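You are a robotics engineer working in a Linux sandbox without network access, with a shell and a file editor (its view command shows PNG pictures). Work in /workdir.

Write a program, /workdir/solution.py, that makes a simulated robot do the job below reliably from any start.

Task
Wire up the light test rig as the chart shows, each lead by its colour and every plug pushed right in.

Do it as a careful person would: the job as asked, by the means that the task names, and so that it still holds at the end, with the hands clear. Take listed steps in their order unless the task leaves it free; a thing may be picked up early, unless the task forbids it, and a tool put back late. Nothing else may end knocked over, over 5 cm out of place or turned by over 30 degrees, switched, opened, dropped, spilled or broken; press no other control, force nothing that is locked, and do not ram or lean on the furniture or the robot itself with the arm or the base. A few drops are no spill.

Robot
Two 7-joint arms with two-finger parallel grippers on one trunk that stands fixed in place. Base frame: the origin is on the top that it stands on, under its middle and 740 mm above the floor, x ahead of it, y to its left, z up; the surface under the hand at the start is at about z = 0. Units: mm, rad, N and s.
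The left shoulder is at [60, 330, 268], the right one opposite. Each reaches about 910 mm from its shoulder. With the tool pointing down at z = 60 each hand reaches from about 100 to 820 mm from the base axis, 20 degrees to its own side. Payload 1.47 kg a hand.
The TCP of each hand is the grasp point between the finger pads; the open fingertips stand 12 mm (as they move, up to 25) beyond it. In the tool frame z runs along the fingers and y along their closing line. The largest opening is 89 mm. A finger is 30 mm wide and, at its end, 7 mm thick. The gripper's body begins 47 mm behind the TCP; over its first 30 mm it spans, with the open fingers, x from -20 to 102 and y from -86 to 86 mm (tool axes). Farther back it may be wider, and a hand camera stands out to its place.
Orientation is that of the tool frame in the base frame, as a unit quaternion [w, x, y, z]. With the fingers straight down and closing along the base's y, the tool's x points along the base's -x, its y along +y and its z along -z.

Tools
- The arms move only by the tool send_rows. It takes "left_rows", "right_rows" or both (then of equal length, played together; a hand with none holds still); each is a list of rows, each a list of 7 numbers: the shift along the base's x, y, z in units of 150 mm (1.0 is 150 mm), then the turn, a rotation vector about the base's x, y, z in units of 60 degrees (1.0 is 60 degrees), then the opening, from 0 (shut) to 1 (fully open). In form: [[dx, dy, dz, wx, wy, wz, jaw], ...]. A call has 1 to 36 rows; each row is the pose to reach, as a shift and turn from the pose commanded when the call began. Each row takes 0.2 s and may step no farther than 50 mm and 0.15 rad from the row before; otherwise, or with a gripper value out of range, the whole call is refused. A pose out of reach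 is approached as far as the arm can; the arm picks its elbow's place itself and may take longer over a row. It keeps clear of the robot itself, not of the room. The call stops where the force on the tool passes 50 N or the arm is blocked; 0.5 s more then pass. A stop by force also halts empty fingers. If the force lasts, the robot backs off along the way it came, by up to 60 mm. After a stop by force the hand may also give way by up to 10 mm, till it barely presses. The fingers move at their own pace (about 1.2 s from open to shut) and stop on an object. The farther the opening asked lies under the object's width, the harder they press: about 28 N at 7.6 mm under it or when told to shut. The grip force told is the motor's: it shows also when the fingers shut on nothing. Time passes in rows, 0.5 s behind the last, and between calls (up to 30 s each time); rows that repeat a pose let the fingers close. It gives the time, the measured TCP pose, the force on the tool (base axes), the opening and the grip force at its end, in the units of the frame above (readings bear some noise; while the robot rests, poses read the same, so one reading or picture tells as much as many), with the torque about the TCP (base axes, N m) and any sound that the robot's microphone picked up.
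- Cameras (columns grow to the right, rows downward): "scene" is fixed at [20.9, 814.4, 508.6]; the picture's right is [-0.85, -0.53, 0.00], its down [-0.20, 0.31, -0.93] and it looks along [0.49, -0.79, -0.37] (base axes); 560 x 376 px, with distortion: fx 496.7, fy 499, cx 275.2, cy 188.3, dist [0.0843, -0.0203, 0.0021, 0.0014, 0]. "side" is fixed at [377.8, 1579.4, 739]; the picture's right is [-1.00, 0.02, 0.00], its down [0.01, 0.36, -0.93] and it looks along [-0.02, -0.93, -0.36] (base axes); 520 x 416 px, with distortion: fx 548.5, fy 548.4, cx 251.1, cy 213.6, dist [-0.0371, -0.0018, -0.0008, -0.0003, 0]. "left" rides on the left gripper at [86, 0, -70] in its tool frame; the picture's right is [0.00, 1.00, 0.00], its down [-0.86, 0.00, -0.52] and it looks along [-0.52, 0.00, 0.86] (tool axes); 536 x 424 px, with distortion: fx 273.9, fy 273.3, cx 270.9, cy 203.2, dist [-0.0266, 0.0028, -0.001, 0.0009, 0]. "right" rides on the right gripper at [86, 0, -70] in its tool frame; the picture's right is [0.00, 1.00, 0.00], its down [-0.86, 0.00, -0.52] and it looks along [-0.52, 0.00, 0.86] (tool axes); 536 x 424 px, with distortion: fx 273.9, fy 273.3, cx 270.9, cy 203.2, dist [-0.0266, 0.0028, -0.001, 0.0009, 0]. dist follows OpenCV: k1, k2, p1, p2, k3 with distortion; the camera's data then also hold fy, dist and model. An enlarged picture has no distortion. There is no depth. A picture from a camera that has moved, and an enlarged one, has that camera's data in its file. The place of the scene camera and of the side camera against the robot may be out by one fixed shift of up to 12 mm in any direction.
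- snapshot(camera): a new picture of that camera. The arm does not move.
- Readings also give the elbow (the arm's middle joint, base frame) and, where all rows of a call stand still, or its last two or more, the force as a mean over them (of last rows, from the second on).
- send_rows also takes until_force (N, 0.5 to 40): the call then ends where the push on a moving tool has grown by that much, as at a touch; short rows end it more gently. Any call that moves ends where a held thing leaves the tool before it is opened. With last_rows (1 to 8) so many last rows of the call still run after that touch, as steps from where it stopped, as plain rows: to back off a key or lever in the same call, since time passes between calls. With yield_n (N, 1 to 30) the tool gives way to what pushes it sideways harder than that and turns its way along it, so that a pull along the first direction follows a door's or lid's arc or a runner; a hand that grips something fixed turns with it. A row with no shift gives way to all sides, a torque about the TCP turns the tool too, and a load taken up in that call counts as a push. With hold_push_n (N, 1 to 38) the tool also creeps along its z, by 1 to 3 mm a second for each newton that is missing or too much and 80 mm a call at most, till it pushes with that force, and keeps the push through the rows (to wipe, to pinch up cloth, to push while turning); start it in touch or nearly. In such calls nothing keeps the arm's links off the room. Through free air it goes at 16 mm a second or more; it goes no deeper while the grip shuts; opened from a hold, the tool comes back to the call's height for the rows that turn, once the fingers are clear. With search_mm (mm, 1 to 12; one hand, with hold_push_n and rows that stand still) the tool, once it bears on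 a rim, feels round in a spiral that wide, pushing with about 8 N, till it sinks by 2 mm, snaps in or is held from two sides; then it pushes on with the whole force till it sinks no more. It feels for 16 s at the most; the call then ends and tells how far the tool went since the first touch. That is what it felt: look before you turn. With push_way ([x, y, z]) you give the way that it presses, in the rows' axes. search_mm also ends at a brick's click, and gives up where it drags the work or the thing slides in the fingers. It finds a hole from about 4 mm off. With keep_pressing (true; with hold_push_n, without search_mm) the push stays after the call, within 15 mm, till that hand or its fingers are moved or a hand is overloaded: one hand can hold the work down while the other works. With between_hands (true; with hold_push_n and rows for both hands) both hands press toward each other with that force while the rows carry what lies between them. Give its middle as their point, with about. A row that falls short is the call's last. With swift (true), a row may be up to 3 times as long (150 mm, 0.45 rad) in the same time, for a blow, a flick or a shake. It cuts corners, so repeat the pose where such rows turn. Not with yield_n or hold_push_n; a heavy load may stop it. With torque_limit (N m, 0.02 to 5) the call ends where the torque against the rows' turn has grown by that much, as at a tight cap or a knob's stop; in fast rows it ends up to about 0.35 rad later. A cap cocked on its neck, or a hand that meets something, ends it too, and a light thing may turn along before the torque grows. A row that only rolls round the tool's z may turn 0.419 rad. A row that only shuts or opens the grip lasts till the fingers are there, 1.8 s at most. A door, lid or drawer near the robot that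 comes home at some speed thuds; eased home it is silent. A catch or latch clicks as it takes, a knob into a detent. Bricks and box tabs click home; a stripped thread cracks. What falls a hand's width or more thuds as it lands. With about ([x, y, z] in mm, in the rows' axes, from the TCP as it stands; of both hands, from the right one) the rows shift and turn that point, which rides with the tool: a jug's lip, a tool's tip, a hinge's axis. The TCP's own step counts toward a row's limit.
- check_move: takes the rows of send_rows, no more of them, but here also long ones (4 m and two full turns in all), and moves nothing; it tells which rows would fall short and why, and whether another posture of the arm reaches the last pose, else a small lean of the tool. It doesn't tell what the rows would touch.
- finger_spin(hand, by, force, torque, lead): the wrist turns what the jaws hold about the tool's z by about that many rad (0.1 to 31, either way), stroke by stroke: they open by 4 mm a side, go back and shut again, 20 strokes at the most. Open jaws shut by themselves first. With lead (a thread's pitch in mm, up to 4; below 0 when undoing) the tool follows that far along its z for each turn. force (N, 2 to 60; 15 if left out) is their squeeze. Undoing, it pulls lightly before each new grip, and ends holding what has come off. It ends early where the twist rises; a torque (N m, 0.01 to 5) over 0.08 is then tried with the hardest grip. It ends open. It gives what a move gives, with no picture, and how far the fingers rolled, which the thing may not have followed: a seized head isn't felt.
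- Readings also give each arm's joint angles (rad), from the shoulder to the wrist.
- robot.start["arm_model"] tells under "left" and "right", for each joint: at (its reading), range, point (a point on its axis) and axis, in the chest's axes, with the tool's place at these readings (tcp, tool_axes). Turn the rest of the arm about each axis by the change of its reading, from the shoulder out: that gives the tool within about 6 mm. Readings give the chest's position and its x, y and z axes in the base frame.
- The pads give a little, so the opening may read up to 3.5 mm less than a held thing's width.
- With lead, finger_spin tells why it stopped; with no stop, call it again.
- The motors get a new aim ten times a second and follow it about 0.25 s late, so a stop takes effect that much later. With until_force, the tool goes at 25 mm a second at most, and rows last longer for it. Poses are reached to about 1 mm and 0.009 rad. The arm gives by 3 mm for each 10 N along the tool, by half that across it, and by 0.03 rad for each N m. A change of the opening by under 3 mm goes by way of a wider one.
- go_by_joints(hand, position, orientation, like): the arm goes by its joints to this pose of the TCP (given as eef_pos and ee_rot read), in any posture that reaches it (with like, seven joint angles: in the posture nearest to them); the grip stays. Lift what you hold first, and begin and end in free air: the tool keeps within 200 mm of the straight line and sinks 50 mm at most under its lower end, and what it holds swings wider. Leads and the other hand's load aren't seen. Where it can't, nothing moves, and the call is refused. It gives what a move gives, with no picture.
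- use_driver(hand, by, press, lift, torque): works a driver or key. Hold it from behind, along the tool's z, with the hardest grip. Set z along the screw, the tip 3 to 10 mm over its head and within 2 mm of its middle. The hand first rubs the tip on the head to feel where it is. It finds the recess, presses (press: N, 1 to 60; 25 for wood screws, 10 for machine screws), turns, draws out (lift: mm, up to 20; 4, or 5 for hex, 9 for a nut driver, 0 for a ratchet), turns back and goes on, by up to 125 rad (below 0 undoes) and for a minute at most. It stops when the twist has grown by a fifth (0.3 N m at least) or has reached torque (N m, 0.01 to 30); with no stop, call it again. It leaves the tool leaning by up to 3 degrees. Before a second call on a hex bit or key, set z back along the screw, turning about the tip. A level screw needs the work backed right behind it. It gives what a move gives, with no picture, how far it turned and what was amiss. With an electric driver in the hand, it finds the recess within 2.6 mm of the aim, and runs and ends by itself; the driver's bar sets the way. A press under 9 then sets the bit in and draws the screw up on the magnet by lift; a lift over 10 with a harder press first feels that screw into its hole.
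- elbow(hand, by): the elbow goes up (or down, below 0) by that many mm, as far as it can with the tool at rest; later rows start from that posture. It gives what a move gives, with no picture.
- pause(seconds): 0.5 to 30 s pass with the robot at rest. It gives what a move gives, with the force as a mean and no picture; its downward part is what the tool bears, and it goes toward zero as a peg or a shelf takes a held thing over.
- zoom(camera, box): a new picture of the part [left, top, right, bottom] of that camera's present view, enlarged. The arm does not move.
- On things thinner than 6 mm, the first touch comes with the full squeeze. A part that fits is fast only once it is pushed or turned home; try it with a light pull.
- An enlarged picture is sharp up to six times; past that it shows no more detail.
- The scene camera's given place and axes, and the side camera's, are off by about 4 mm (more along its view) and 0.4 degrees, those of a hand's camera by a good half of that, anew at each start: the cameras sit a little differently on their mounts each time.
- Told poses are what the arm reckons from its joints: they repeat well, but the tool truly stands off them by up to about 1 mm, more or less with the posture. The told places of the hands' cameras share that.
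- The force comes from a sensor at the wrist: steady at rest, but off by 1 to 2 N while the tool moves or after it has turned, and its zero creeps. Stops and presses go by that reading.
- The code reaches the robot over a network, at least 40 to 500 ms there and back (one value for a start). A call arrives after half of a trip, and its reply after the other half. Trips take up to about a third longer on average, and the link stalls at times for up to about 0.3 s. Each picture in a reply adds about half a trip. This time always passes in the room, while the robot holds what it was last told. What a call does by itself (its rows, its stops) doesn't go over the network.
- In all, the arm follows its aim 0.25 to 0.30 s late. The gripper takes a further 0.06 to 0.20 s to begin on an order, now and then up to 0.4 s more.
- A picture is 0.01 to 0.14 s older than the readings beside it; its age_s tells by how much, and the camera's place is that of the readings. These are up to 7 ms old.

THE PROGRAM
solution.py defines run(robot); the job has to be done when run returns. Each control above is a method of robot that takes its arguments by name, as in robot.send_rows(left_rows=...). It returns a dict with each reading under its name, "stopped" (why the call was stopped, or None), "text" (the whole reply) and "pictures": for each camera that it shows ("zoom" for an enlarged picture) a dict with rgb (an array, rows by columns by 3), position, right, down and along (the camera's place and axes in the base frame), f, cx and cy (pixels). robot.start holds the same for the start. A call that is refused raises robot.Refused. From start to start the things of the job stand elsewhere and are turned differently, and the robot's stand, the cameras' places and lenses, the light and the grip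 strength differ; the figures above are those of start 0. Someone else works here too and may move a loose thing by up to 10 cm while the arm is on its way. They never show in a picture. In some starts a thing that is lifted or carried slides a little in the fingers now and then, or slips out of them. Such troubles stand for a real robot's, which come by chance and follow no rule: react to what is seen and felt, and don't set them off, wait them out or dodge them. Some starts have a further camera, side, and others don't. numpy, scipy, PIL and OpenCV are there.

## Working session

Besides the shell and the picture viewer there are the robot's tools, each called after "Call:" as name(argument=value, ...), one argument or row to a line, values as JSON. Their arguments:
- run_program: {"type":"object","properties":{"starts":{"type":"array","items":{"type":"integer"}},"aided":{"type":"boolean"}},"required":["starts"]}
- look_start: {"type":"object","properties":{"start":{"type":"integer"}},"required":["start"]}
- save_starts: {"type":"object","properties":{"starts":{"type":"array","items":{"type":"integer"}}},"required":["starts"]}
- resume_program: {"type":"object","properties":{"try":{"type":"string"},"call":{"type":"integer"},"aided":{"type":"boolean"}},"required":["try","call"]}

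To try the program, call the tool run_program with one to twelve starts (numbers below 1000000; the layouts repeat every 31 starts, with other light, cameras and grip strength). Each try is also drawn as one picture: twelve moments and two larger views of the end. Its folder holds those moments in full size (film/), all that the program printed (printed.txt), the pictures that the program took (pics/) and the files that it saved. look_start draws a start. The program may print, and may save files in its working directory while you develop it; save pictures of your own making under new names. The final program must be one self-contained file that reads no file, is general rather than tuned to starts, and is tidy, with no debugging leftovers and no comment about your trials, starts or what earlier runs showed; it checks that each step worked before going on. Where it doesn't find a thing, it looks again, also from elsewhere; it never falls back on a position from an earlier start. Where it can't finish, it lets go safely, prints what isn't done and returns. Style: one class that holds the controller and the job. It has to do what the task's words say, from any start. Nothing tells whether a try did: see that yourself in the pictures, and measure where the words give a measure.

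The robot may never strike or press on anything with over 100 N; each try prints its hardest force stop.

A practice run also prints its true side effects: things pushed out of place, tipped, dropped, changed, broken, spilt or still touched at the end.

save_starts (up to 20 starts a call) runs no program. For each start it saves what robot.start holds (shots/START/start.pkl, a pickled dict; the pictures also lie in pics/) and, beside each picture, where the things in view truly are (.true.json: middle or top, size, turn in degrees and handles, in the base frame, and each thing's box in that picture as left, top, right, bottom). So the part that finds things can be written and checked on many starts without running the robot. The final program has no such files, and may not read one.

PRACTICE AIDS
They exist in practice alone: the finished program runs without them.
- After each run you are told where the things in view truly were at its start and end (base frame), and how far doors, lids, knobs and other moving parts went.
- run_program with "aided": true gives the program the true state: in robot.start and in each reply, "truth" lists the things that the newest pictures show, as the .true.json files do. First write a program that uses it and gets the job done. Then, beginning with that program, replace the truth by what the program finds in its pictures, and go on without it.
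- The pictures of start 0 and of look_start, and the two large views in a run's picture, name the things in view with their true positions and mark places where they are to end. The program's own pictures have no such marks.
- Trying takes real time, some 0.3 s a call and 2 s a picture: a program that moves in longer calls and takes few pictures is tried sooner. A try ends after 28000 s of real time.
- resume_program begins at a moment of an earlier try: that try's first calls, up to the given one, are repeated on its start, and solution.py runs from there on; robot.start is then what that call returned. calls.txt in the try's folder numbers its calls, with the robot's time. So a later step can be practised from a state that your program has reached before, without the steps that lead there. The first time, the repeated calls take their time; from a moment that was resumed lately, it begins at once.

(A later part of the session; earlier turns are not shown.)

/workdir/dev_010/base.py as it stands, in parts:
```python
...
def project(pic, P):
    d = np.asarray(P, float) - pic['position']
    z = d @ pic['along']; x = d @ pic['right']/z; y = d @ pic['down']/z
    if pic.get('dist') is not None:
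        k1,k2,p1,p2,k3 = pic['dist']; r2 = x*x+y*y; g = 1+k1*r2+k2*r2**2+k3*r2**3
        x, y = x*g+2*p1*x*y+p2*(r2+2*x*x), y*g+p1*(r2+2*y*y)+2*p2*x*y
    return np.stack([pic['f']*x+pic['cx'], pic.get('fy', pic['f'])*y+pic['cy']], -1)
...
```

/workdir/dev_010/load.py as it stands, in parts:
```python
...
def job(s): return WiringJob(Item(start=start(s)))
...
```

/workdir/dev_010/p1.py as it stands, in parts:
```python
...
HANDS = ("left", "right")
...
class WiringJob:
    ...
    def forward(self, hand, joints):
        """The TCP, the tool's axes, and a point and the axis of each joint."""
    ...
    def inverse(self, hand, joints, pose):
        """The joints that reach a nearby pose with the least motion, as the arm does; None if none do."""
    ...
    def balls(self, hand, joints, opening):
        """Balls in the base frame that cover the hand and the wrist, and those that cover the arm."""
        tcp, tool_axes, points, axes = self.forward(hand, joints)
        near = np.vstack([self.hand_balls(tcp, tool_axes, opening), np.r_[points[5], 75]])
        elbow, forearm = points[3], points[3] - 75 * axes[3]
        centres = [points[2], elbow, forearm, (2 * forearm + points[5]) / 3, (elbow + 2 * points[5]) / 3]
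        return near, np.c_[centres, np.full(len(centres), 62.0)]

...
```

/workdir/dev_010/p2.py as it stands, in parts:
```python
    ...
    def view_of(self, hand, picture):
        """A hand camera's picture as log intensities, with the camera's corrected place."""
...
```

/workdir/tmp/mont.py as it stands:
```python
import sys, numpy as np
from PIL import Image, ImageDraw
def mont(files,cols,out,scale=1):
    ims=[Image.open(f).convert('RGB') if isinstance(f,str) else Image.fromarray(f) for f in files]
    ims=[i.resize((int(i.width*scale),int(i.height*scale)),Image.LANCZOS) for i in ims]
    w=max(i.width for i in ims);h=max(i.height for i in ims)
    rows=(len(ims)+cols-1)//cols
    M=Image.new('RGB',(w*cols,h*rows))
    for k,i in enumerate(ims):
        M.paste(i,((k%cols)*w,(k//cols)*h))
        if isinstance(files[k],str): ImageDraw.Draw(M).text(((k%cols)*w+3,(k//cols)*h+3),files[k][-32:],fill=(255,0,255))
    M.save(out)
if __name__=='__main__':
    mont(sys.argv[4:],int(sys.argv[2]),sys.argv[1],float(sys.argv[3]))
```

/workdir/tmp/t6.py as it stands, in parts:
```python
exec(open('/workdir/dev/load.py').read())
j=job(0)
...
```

Call:
run_program(
  starts=[0],
  aided=true,
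)

```text
start 0: the program ran to its end; ended at 49 s after 27 calls; force stops 0; side effects: none; picture: runs/011_start0/film.png
truly, at the start (base frame, mm): red lead middle [250.0, -282.0, 3.0]; red plug middle [225.0, -178.0, 7.0], turned 2.0 degrees; red plug middle [265.0, -176.0, 7.0], turned 3.0 degrees; yellow lead middle [316.0, 85.0, 3.0]; yellow plug middle [315.0, -22.0, 7.0], turned 10.0 degrees; yellow plug middle [354.0, -15.0, 7.0], turned -160.0 degrees; blue lead middle [378.0, -256.0, 3.0]; blue plug middle [363.0, -148.0, 7.0], turned 179.0 degrees; blue plug middle [403.0, -150.0, 7.0], turned -3.0 degrees; black lead middle [188.0, 113.0, 2.0]; black plug middle [229.0, -51.0, 7.0], turned 21.0 degrees; black plug middle [266.0, -36.0, 7.0], turned 21.0 degrees
truly, at the end (base frame, mm): red lead middle [250.0, -282.0, 3.0]; red plug middle [225.0, -178.0, 7.0], turned 2.0 degrees; red plug middle [265.0, -176.0, 7.0], turned 3.0 degrees; yellow lead middle [316.0, 85.0, 3.0]; yellow plug middle [315.0, -22.0, 7.0], turned 10.0 degrees; yellow plug middle [354.0, -15.0, 7.0], turned -160.0 degrees; blue lead middle [378.0, -256.0, 3.0]; blue plug middle [363.0, -148.0, 7.0], turned 179.0 degrees; blue plug middle [403.0, -150.0, 7.0], turned -3.0 degrees; black lead middle [188.0, 113.0, 2.0]; black plug middle [229.0, -51.0, 7.0], turned 21.0 degrees; black plug middle [266.0, -36.0, 7.0], turned 21.0 degrees; cartridge fuse middle [374.0, 454.0, 19.0], turned -90.0 degrees; cartridge fuse middle [329.0, 454.0, 19.0], turned -90.0 degrees; red link plug middle [275.0, 458.0, 26.0], turned -90.0 degrees; cartridge fuse middle [374.0, 526.0, 19.0], turned -90.0 degrees
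```

```bash
cd /workdir && cut -c1-330 runs/011_start0/log.txt | grep -v '^\(right\|left\|chest\|[a-z_ ]*:\)' ; cat > tmp/t11.py <<'EOF'
exec(open('/workdir/dev/load.py').read())
j=job(0)
shots=pickle.load(open('/workdir/runs/011_start0/shots.pkl','rb'))
ims=[]
for name,cam,p,q in shots:
    v=j.view_of('left',p); im=p['rgb'].copy()
    for h in HANDS:
        if h==cam: continue
        for b in np.vstack(j.balls(h,q[h],25)):
            d=(b[:3]-v.position)@v.axes[:,2]
            if d<60: continue
            u=j.project(v,b[:3])
            if np.abs(u).max()<2000: cv2.circle(im,tuple(int(x) for x in u),int(b[3]*v.focal[0]/d),(255,0,255) if h=='left' else (0,120,255),1,cv2.LINE_AA)
    cv2.putText(im,name+' '+cam,(5,20),0,0.7,(255,255,0),2)
    ims.append(im)
mont(ims,4,'/workdir/tmp/m1.png',0.95)
EOF
python3 tmp/t11.py
```

```text
   * swing left [290.0 270.0 570.0 8.0 -18.0 0.00] from (1.06 -0.40 -0.39 2.04 -0.15 1.48 -2.42) like (0.12 -0.07 0.00 0.93 0.15 2.58 -2.76) off 35.46 sink 0.00 gap 121.53
#1 t=2.1 (2) left swing n=0 [290.4 270.4 569.7 8.1 -17.7 0.2] F[-0.10 0.00 0.20] w88.8 g0.0 
   * got (0.16 -0.07 -0.03 0.94 0.14 2.57 -2.76) 0.1]
   * swing right [290.0 -270.0 570.0 -8.0 -18.0 0.00] from (1.10 -0.56 -0.43 2.13 -0.22 1.52 -2.41) like (0.12 -0.07 0.00 0.93 0.15 2.58 -2.76) off 27.93 sink 0.00 gap 30.71
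#2 t=4.3 (4) right swing n=0 [290.2 -270.0 569.7 -7.9 -17.8 0.3] F[0.6 0.9 -0.7] w88.8 g0.0 
   * got (0.15 -0.07 -0.03 0.94 0.15 2.57 -2.76)  -0.7]
#3 t=6.0 (5) left set_opening n=1 [290.0 270.0 570.1 8.0 -18.0 -0.12] F[0.3 0.00 0.6] w24.8 g0.0 
#4 t=7.8 (7) right set_opening n=1 [290.0 -270.1 570.0 -7.9 -18.0 0.14] F[0.6 1.1 -0.5] w24.8 g0.0 
   * swing right [300.0 -60.0 108.0 -100.0 6.0 0.00] from (0.15 -0.07 -0.03 0.93 0.15 2.57 -2.76) like (0.87 -0.14 0.00 2.49 -0.07 0.88 -0.48) off 108.33 sink 0.00 gap 34.83
#5 t=11.3 (9) right swing n=0 [300.3 -59.7 108.4 -100.1 5.9 0.12] F[0.9 3.7 -1.8] w24.8 g0.1 
   * got (0.78 -0.14 0.10 2.49 -0.05 0.88 -0.49) , -1.8]
#6 t=12.5 (11) right cart n=3 [300.4 -59.9 29.7 -100.1 5.9 0.12] F[0.8 3.8 -1.4] w24.8 g0.0 
   * pred (0.77 0.05 0.10 2.55 -0.10 0.63 -0.45) got (0.76 0.06 0.10 2.55 -0.10 0.62 -0.44)
#7 t=14.3 (15) right cart n=2 [299.5 -60.1 69.9 -100.1 5.8 0.11] F[0.8 3.9 -1.8] w24.8 g0.0 
   * pred (0.77 -0.06 0.11 2.53 -0.07 0.76 -0.47) got (0.76 -0.06 0.11 2.53 -0.07 0.75 -0.47)
#8 t=17.6 (17) right cart n=13 [400.4 -59.9 60.0 0.11 5.7 -0.01] F[-0.4 0.00 0.20] w24.8 g0.0 
   * pred (0.65 0.09 0.04 2.44 -0.14 0.53 -2.33) got (0.62 0.09 0.07 2.44 -0.14 0.54 -2.34)
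   * swing left [330.0 200.0 500.0 -90.0 30.0 0.00] from (0.16 -0.07 -0.03 0.93 0.15 2.57 -2.76) like (-0.06 -0.54 0.00 1.80 0.55 1.87 1.69) off 3.91 sink 0.00 gap 152.56
#9 t=24.0 (24) left swing n=0 [329.7 199.8 500.1 -90.1 30.3 0.02] F[-0.7 0.3 0.20] w24.8 g0.0 
   * got (-0.07 -0.55 0.00 1.80 0.56 1.87 1.68) , 0.2]
   * swing left [380.0 60.0 560.0 -100.0 -10.0 0.00] from (-0.07 -0.55 0.00 1.80 0.56 1.87 1.68) like (0.82 0.52 0.00 0.19 -0.22 2.53 2.05) off 47.54 sink 0.00 gap 141.76
   * refused it found no way there; nothing moved
   * swing left [290.0 270.0 570.0 8.0 -18.0 0.00] from (-0.07 -0.55 0.00 1.80 0.56 1.87 1.68) like (0.12 -0.07 0.00 0.93 0.15 2.58 -2.76) off 4.19 sink 0.00 gap 152.92
#10 t=30.5 (33) left swing n=0 [290.0 269.7 569.8 7.9 -17.9 0.08] F[0.20 0.20 0.5] w24.8 g0.1 
   * got (0.21 -0.07 -0.07 0.94 0.14 2.57 -2.76)  0.1]
   * swing right [290.0 -270.0 570.0 -8.0 -18.0 0.00] from (0.62 0.09 0.07 2.44 -0.14 0.54 -2.34) like (0.12 -0.07 0.00 0.93 0.15 2.58 -2.76) off 126.88 sink 0.00 gap -46.58
   * skip
   * swing left [300.0 50.0 108.0 150.0 6.0 0.00] from (0.21 -0.07 -0.07 0.94 0.14 2.57 -2.76) like (0.84 -0.11 0.00 2.45 0.04 0.89 0.29) off 108.63 sink 0.00 gap -17.30
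   * skip
   * no route (300 50 30 150 6 0)
   * no route (300 50 70 150 6 0)
#11 t=33.9 (36) left cart n=13 [399.3 160.6 59.8 0.2 5.7 0.2] F[0.00 -0.10 -0.3] w24.8 g0.1 
   * pred (0.27 -0.08 0.21 2.65 -0.07 0.48 -2.60) got (0.22 -0.08 0.27 2.64 -0.06 0.49 -2.60)
#12 t=36.2 (40) left cart n=5 [399.4 310.8 59.8 0.07 6.1 12.1] F[-0.5 -0.3 0.00] w24.8 g0.0 
   * pred (0.01 -0.19 0.15 2.76 -0.39 0.53 -2.66) got (0.02 -0.19 0.13 2.76 -0.40 0.53 -2.66)
#13 t=37.9 (42) left cart n=5 [399.4 159.5 59.9 0.12 6.0 0.11] F[0.00 0.00 0.8] w24.8 g0.0 
   * pred (0.23 -0.08 0.25 2.65 -0.06 0.48 -2.60) got (0.25 -0.08 0.24 2.65 -0.07 0.48 -2.59)
#14 t=45.9 (48) left cart n=36 [369.5 277.6 98.9 -78.1 3.4 -6.9] F[-0.3 0.3 0.10] w24.8 g0.1 
#15 t=48.5 (50) left cart n=10 [399.3 310.2 60.0 0.19 5.9 -12.0] F[0.20 -0.20 0.00] w24.8 g0.1 
   * pred (-0.89 -0.30 0.90 2.74 0.80 0.64 2.49) got (-0.98 -0.34 1.00 2.73 0.85 0.67 2.46)
   * swing left [290.0 270.0 570.0 8.0 -18.0 0.00] from (-0.98 -0.34 1.00 2.73 0.85 0.67 2.46) like (0.12 -0.07 0.00 0.93 0.15 2.58 -2.76) off 159.07 sink 0.00 gap 4.02
   * skip
```

View /workdir/tmp/m1.png

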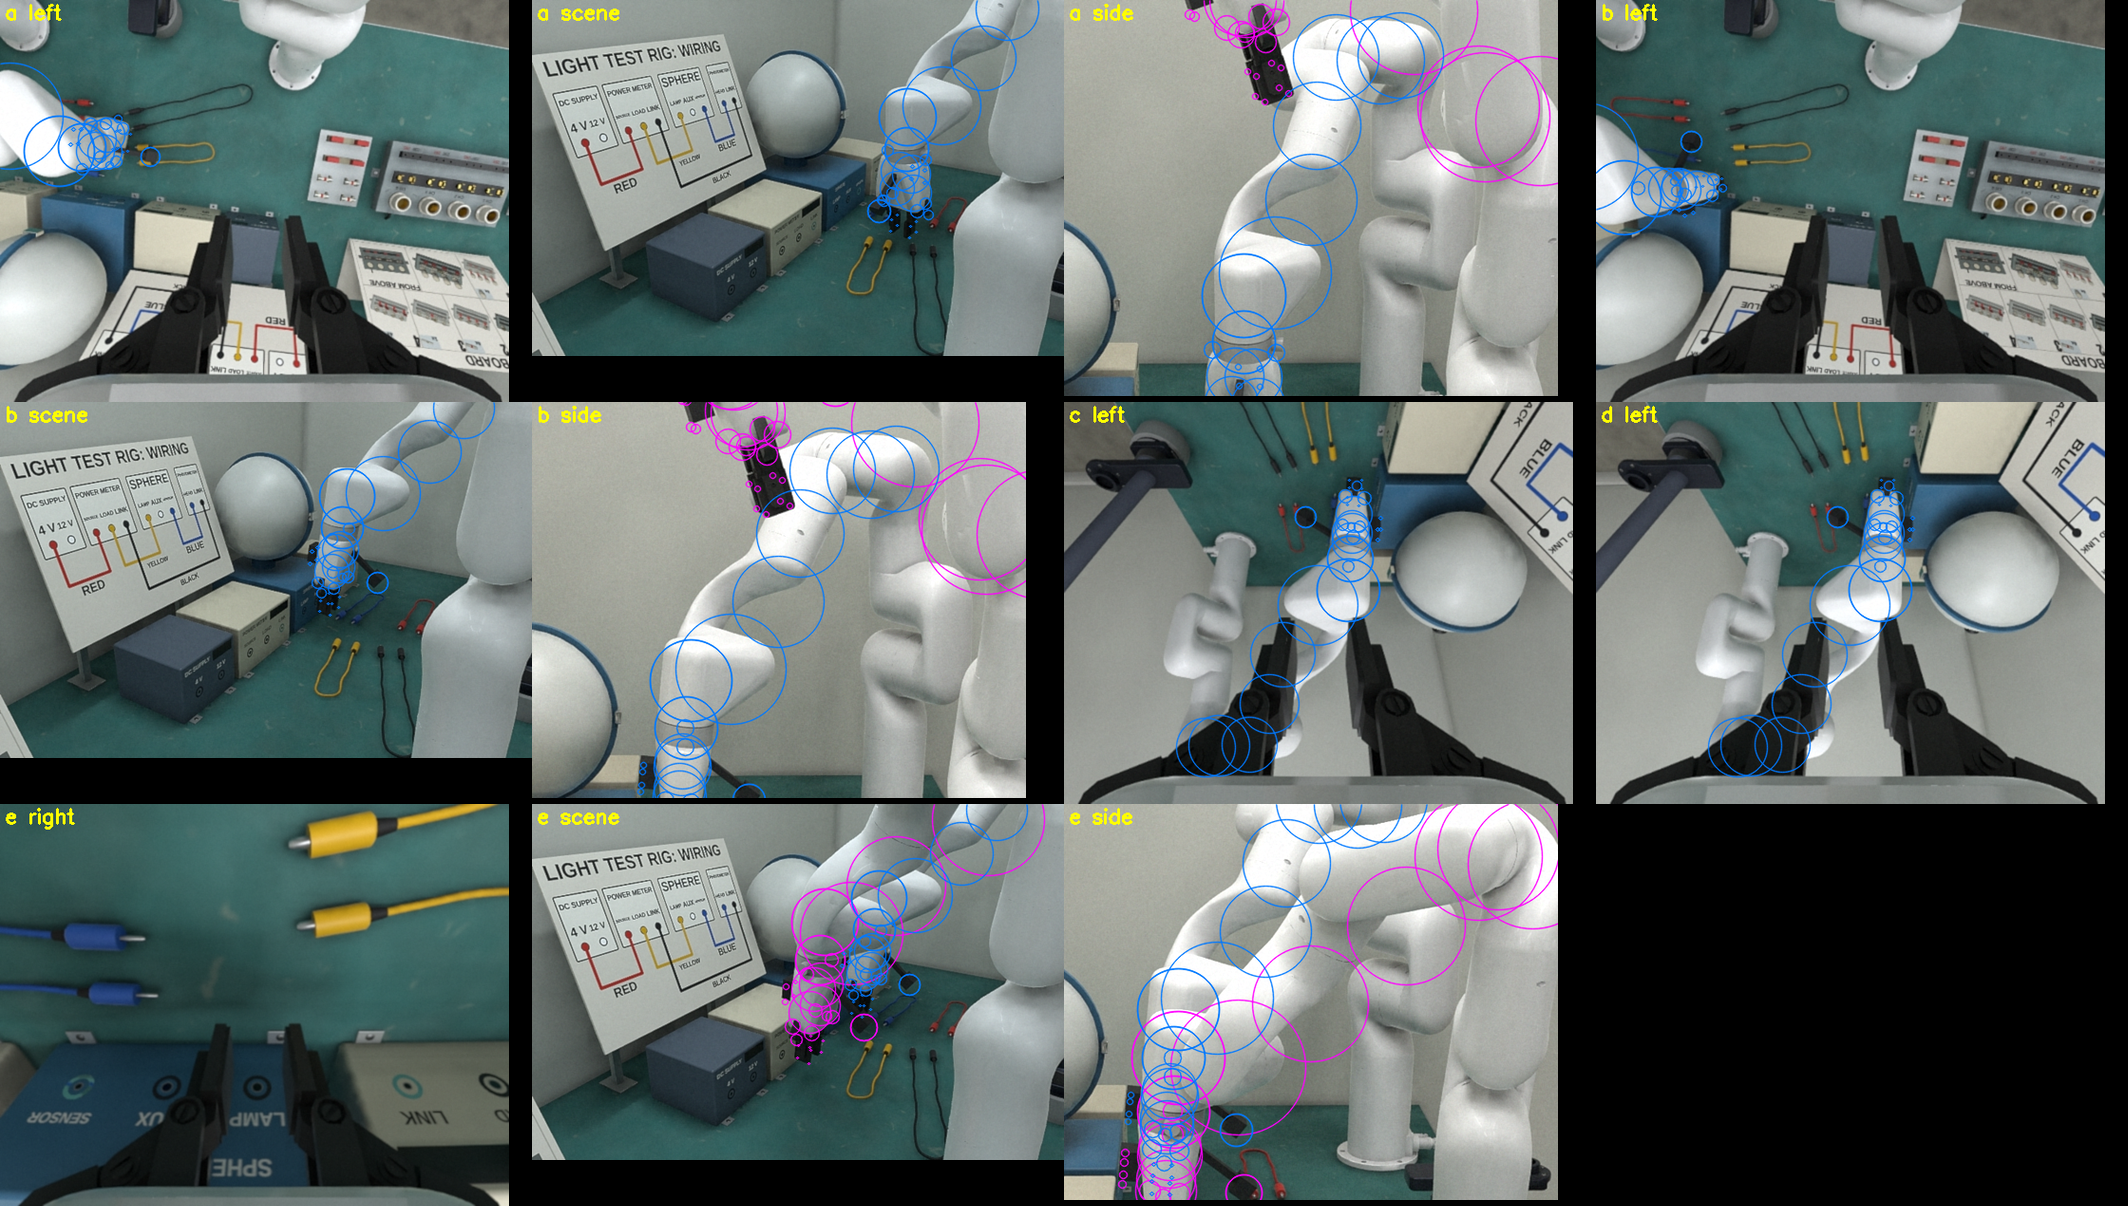

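```bash
cd /workdir && cat > tmp/t11.py <<'EOF'
exec(open('/workdir/dev/load.py').read())
j=job(0)
shots=pickle.load(open('/workdir/runs/011_start0/shots.pkl','rb'))
def balls(h,q):
    tcp,T,P,A=j.forward(h,q); s=1 if h=='left' else -1
    e,w=P[3],P[5]; back=A[4]*np.sign(A[4]@(e-w))
    L=[(P[2]-40*(P[2]-P[1])/293,60),(e,56),(e+65*s*A[3],56),(w+255*back+50*s*A[3]+0.4*(e-w-342.5*back),56),(w+205*back,54),(w+135*back+8*s*A[5],48),(w+75*back+38*s*A[5],46),(w+20*back+40*s*A[5],46),(w,50)]
    return np.array([np.r_[c,r] for c,r in L])
ims=[]
for name,cam,p,q in shots:
    if (name,cam) not in (('a','side'),('b','side'),('e','side'),('e','scene'),('a','scene'),('c','left')): continue
    v=j.view_of('left',p); K=1.4; im=cv2.resize(p['rgb'],None,fx=K,fy=K,interpolation=cv2.INTER_CUBIC)
    im=(255*(im/255)**1.8).astype(np.uint8)
    for h in (['left'] if name=='e' else ['right']):
        for b in np.vstack([balls(h,q[h]),j.balls(h,q[h],25)[0][[10,15]]]):
            d=(b[:3]-v.position)@v.axes[:,2]
            if d<60: continue
            u=j.project(v,b[:3])*K
            if np.abs(u).max()<2000: cv2.circle(im,tuple(int(x) for x in u),int(K*b[3]*v.focal[0]/d),(255,0,255) if h=='left' else (0,120,255),1,cv2.LINE_AA)
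    cv2.putText(im,name+' '+cam,(5,20),0,0.7,(255,255,0),2)
    ims.append(im)
mont(ims,3,'/workdir/tmp/m1.png',0.9)
q=j.inverse('left',np.array([0.39,0.78,0.81,1.54,-0.72,1.07,-1.75]),np.array([431.9,-180.3,43.7,0.05,2.8,0]))
B=balls('left',q); print(np.linalg.norm(B[:,:3]-[598,-120,255],axis=1)-B[:,3]-127)
B=j.balls('left',q,14)[0]; print(np.linalg.norm(B[:,:3]-[598,-120,255],axis=1)-B[:,3]-127)
EOF
python3 tmp/t11.py
```

```text
[359.8  301.67 284.79 192.48 159.33 104.32  41.89   4.88  26.16]
[127.95 108.96 144.5  126.74  87.55  62.56  91.78  43.74  26.86  17.45  39.51  32.25  17.35 144.97  13.66 135.53 117.12 151.64 134.36 112.42  83.99 110.72  53.95  34.24
  17.45  65.86  42.89  28.98 144.97  13.66   1.16]
```

View /workdir/tmp/m1.png

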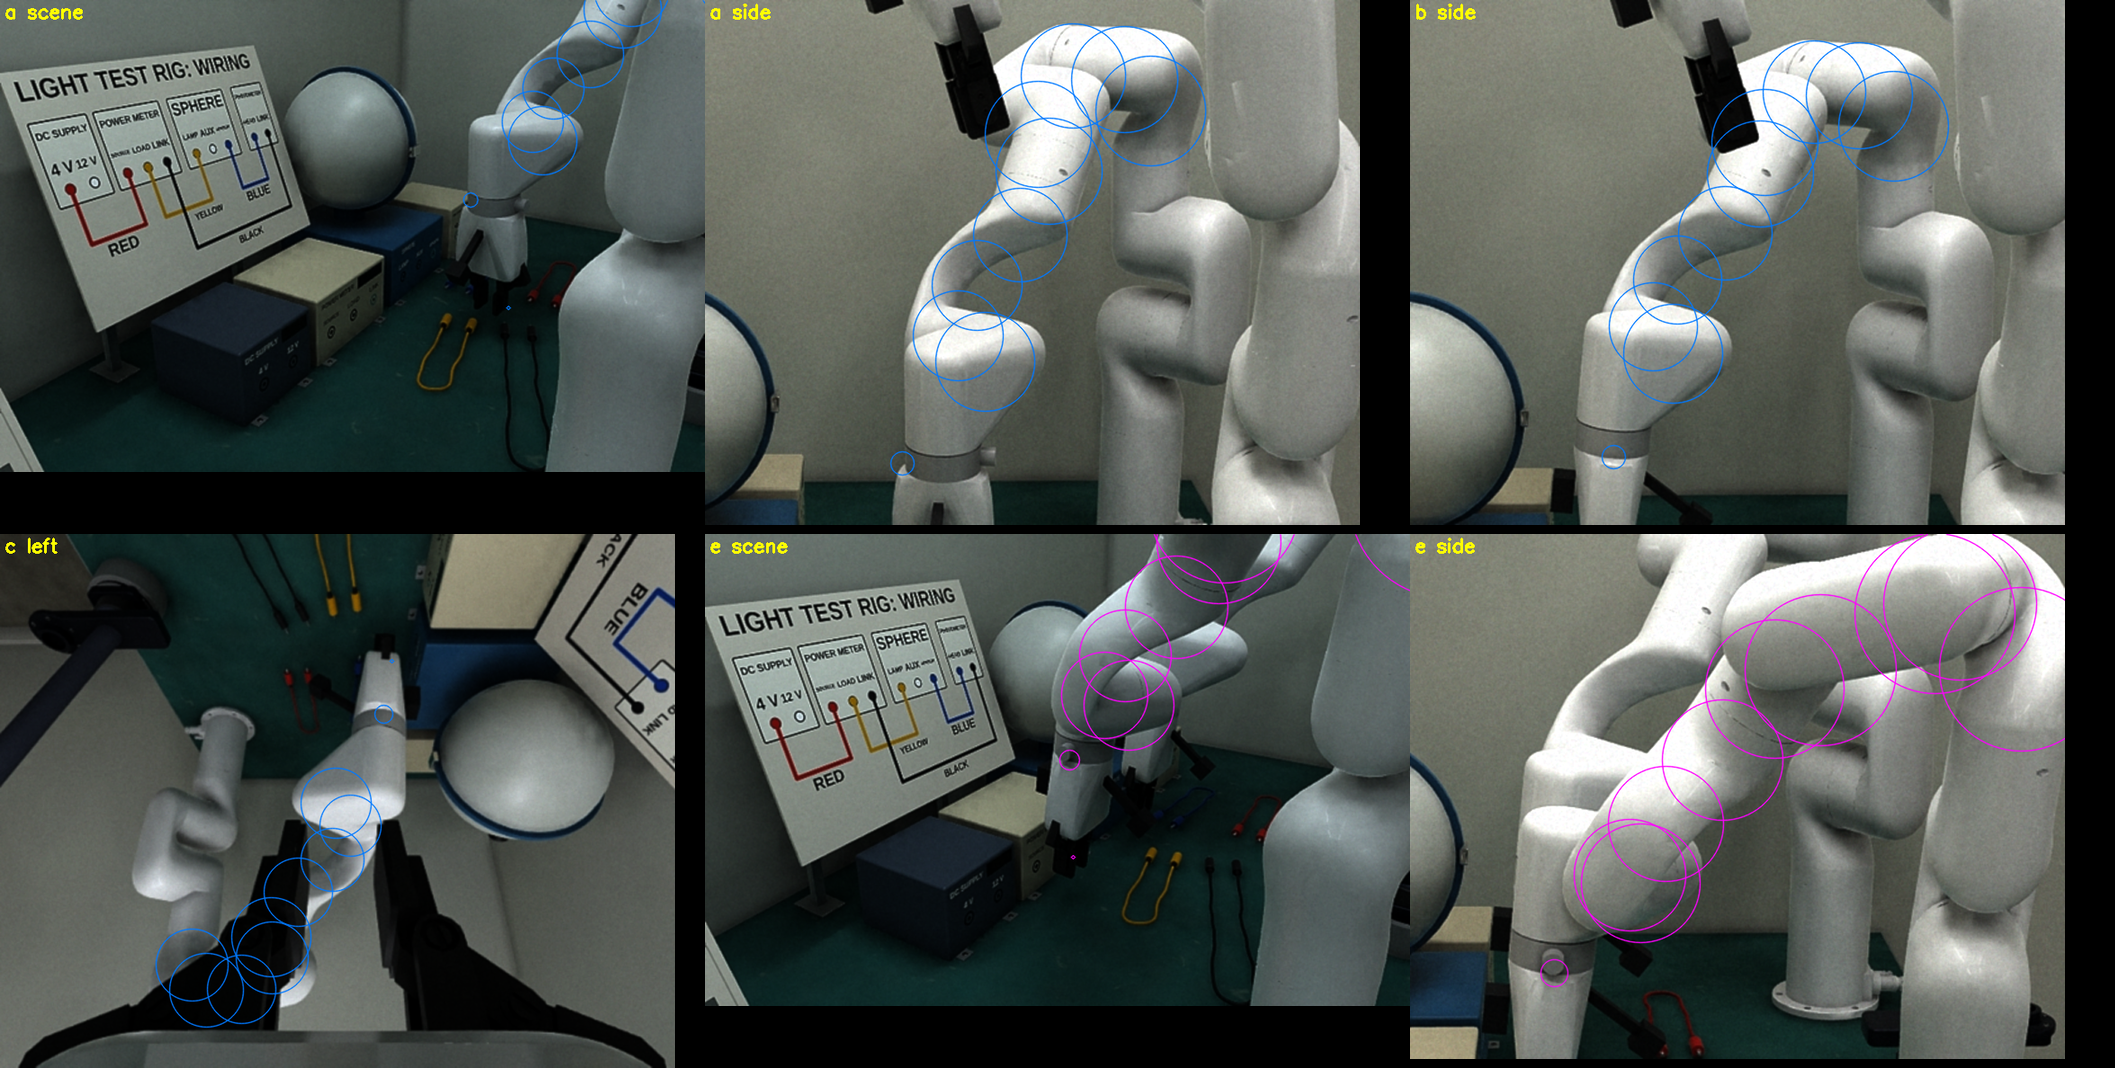

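```bash
cd /workdir/runs/010_start1 && python3 ../../tmp/mont.py /workdir/tmp/m1.png 3 1.2 v020.png v041.png v059.png v087.png v112.png v129.png; nproc; free -g | head -2
```

```text
2
               total        used        free      shared  buff/cache   available
Mem:               3           0           3           0           0           3
```

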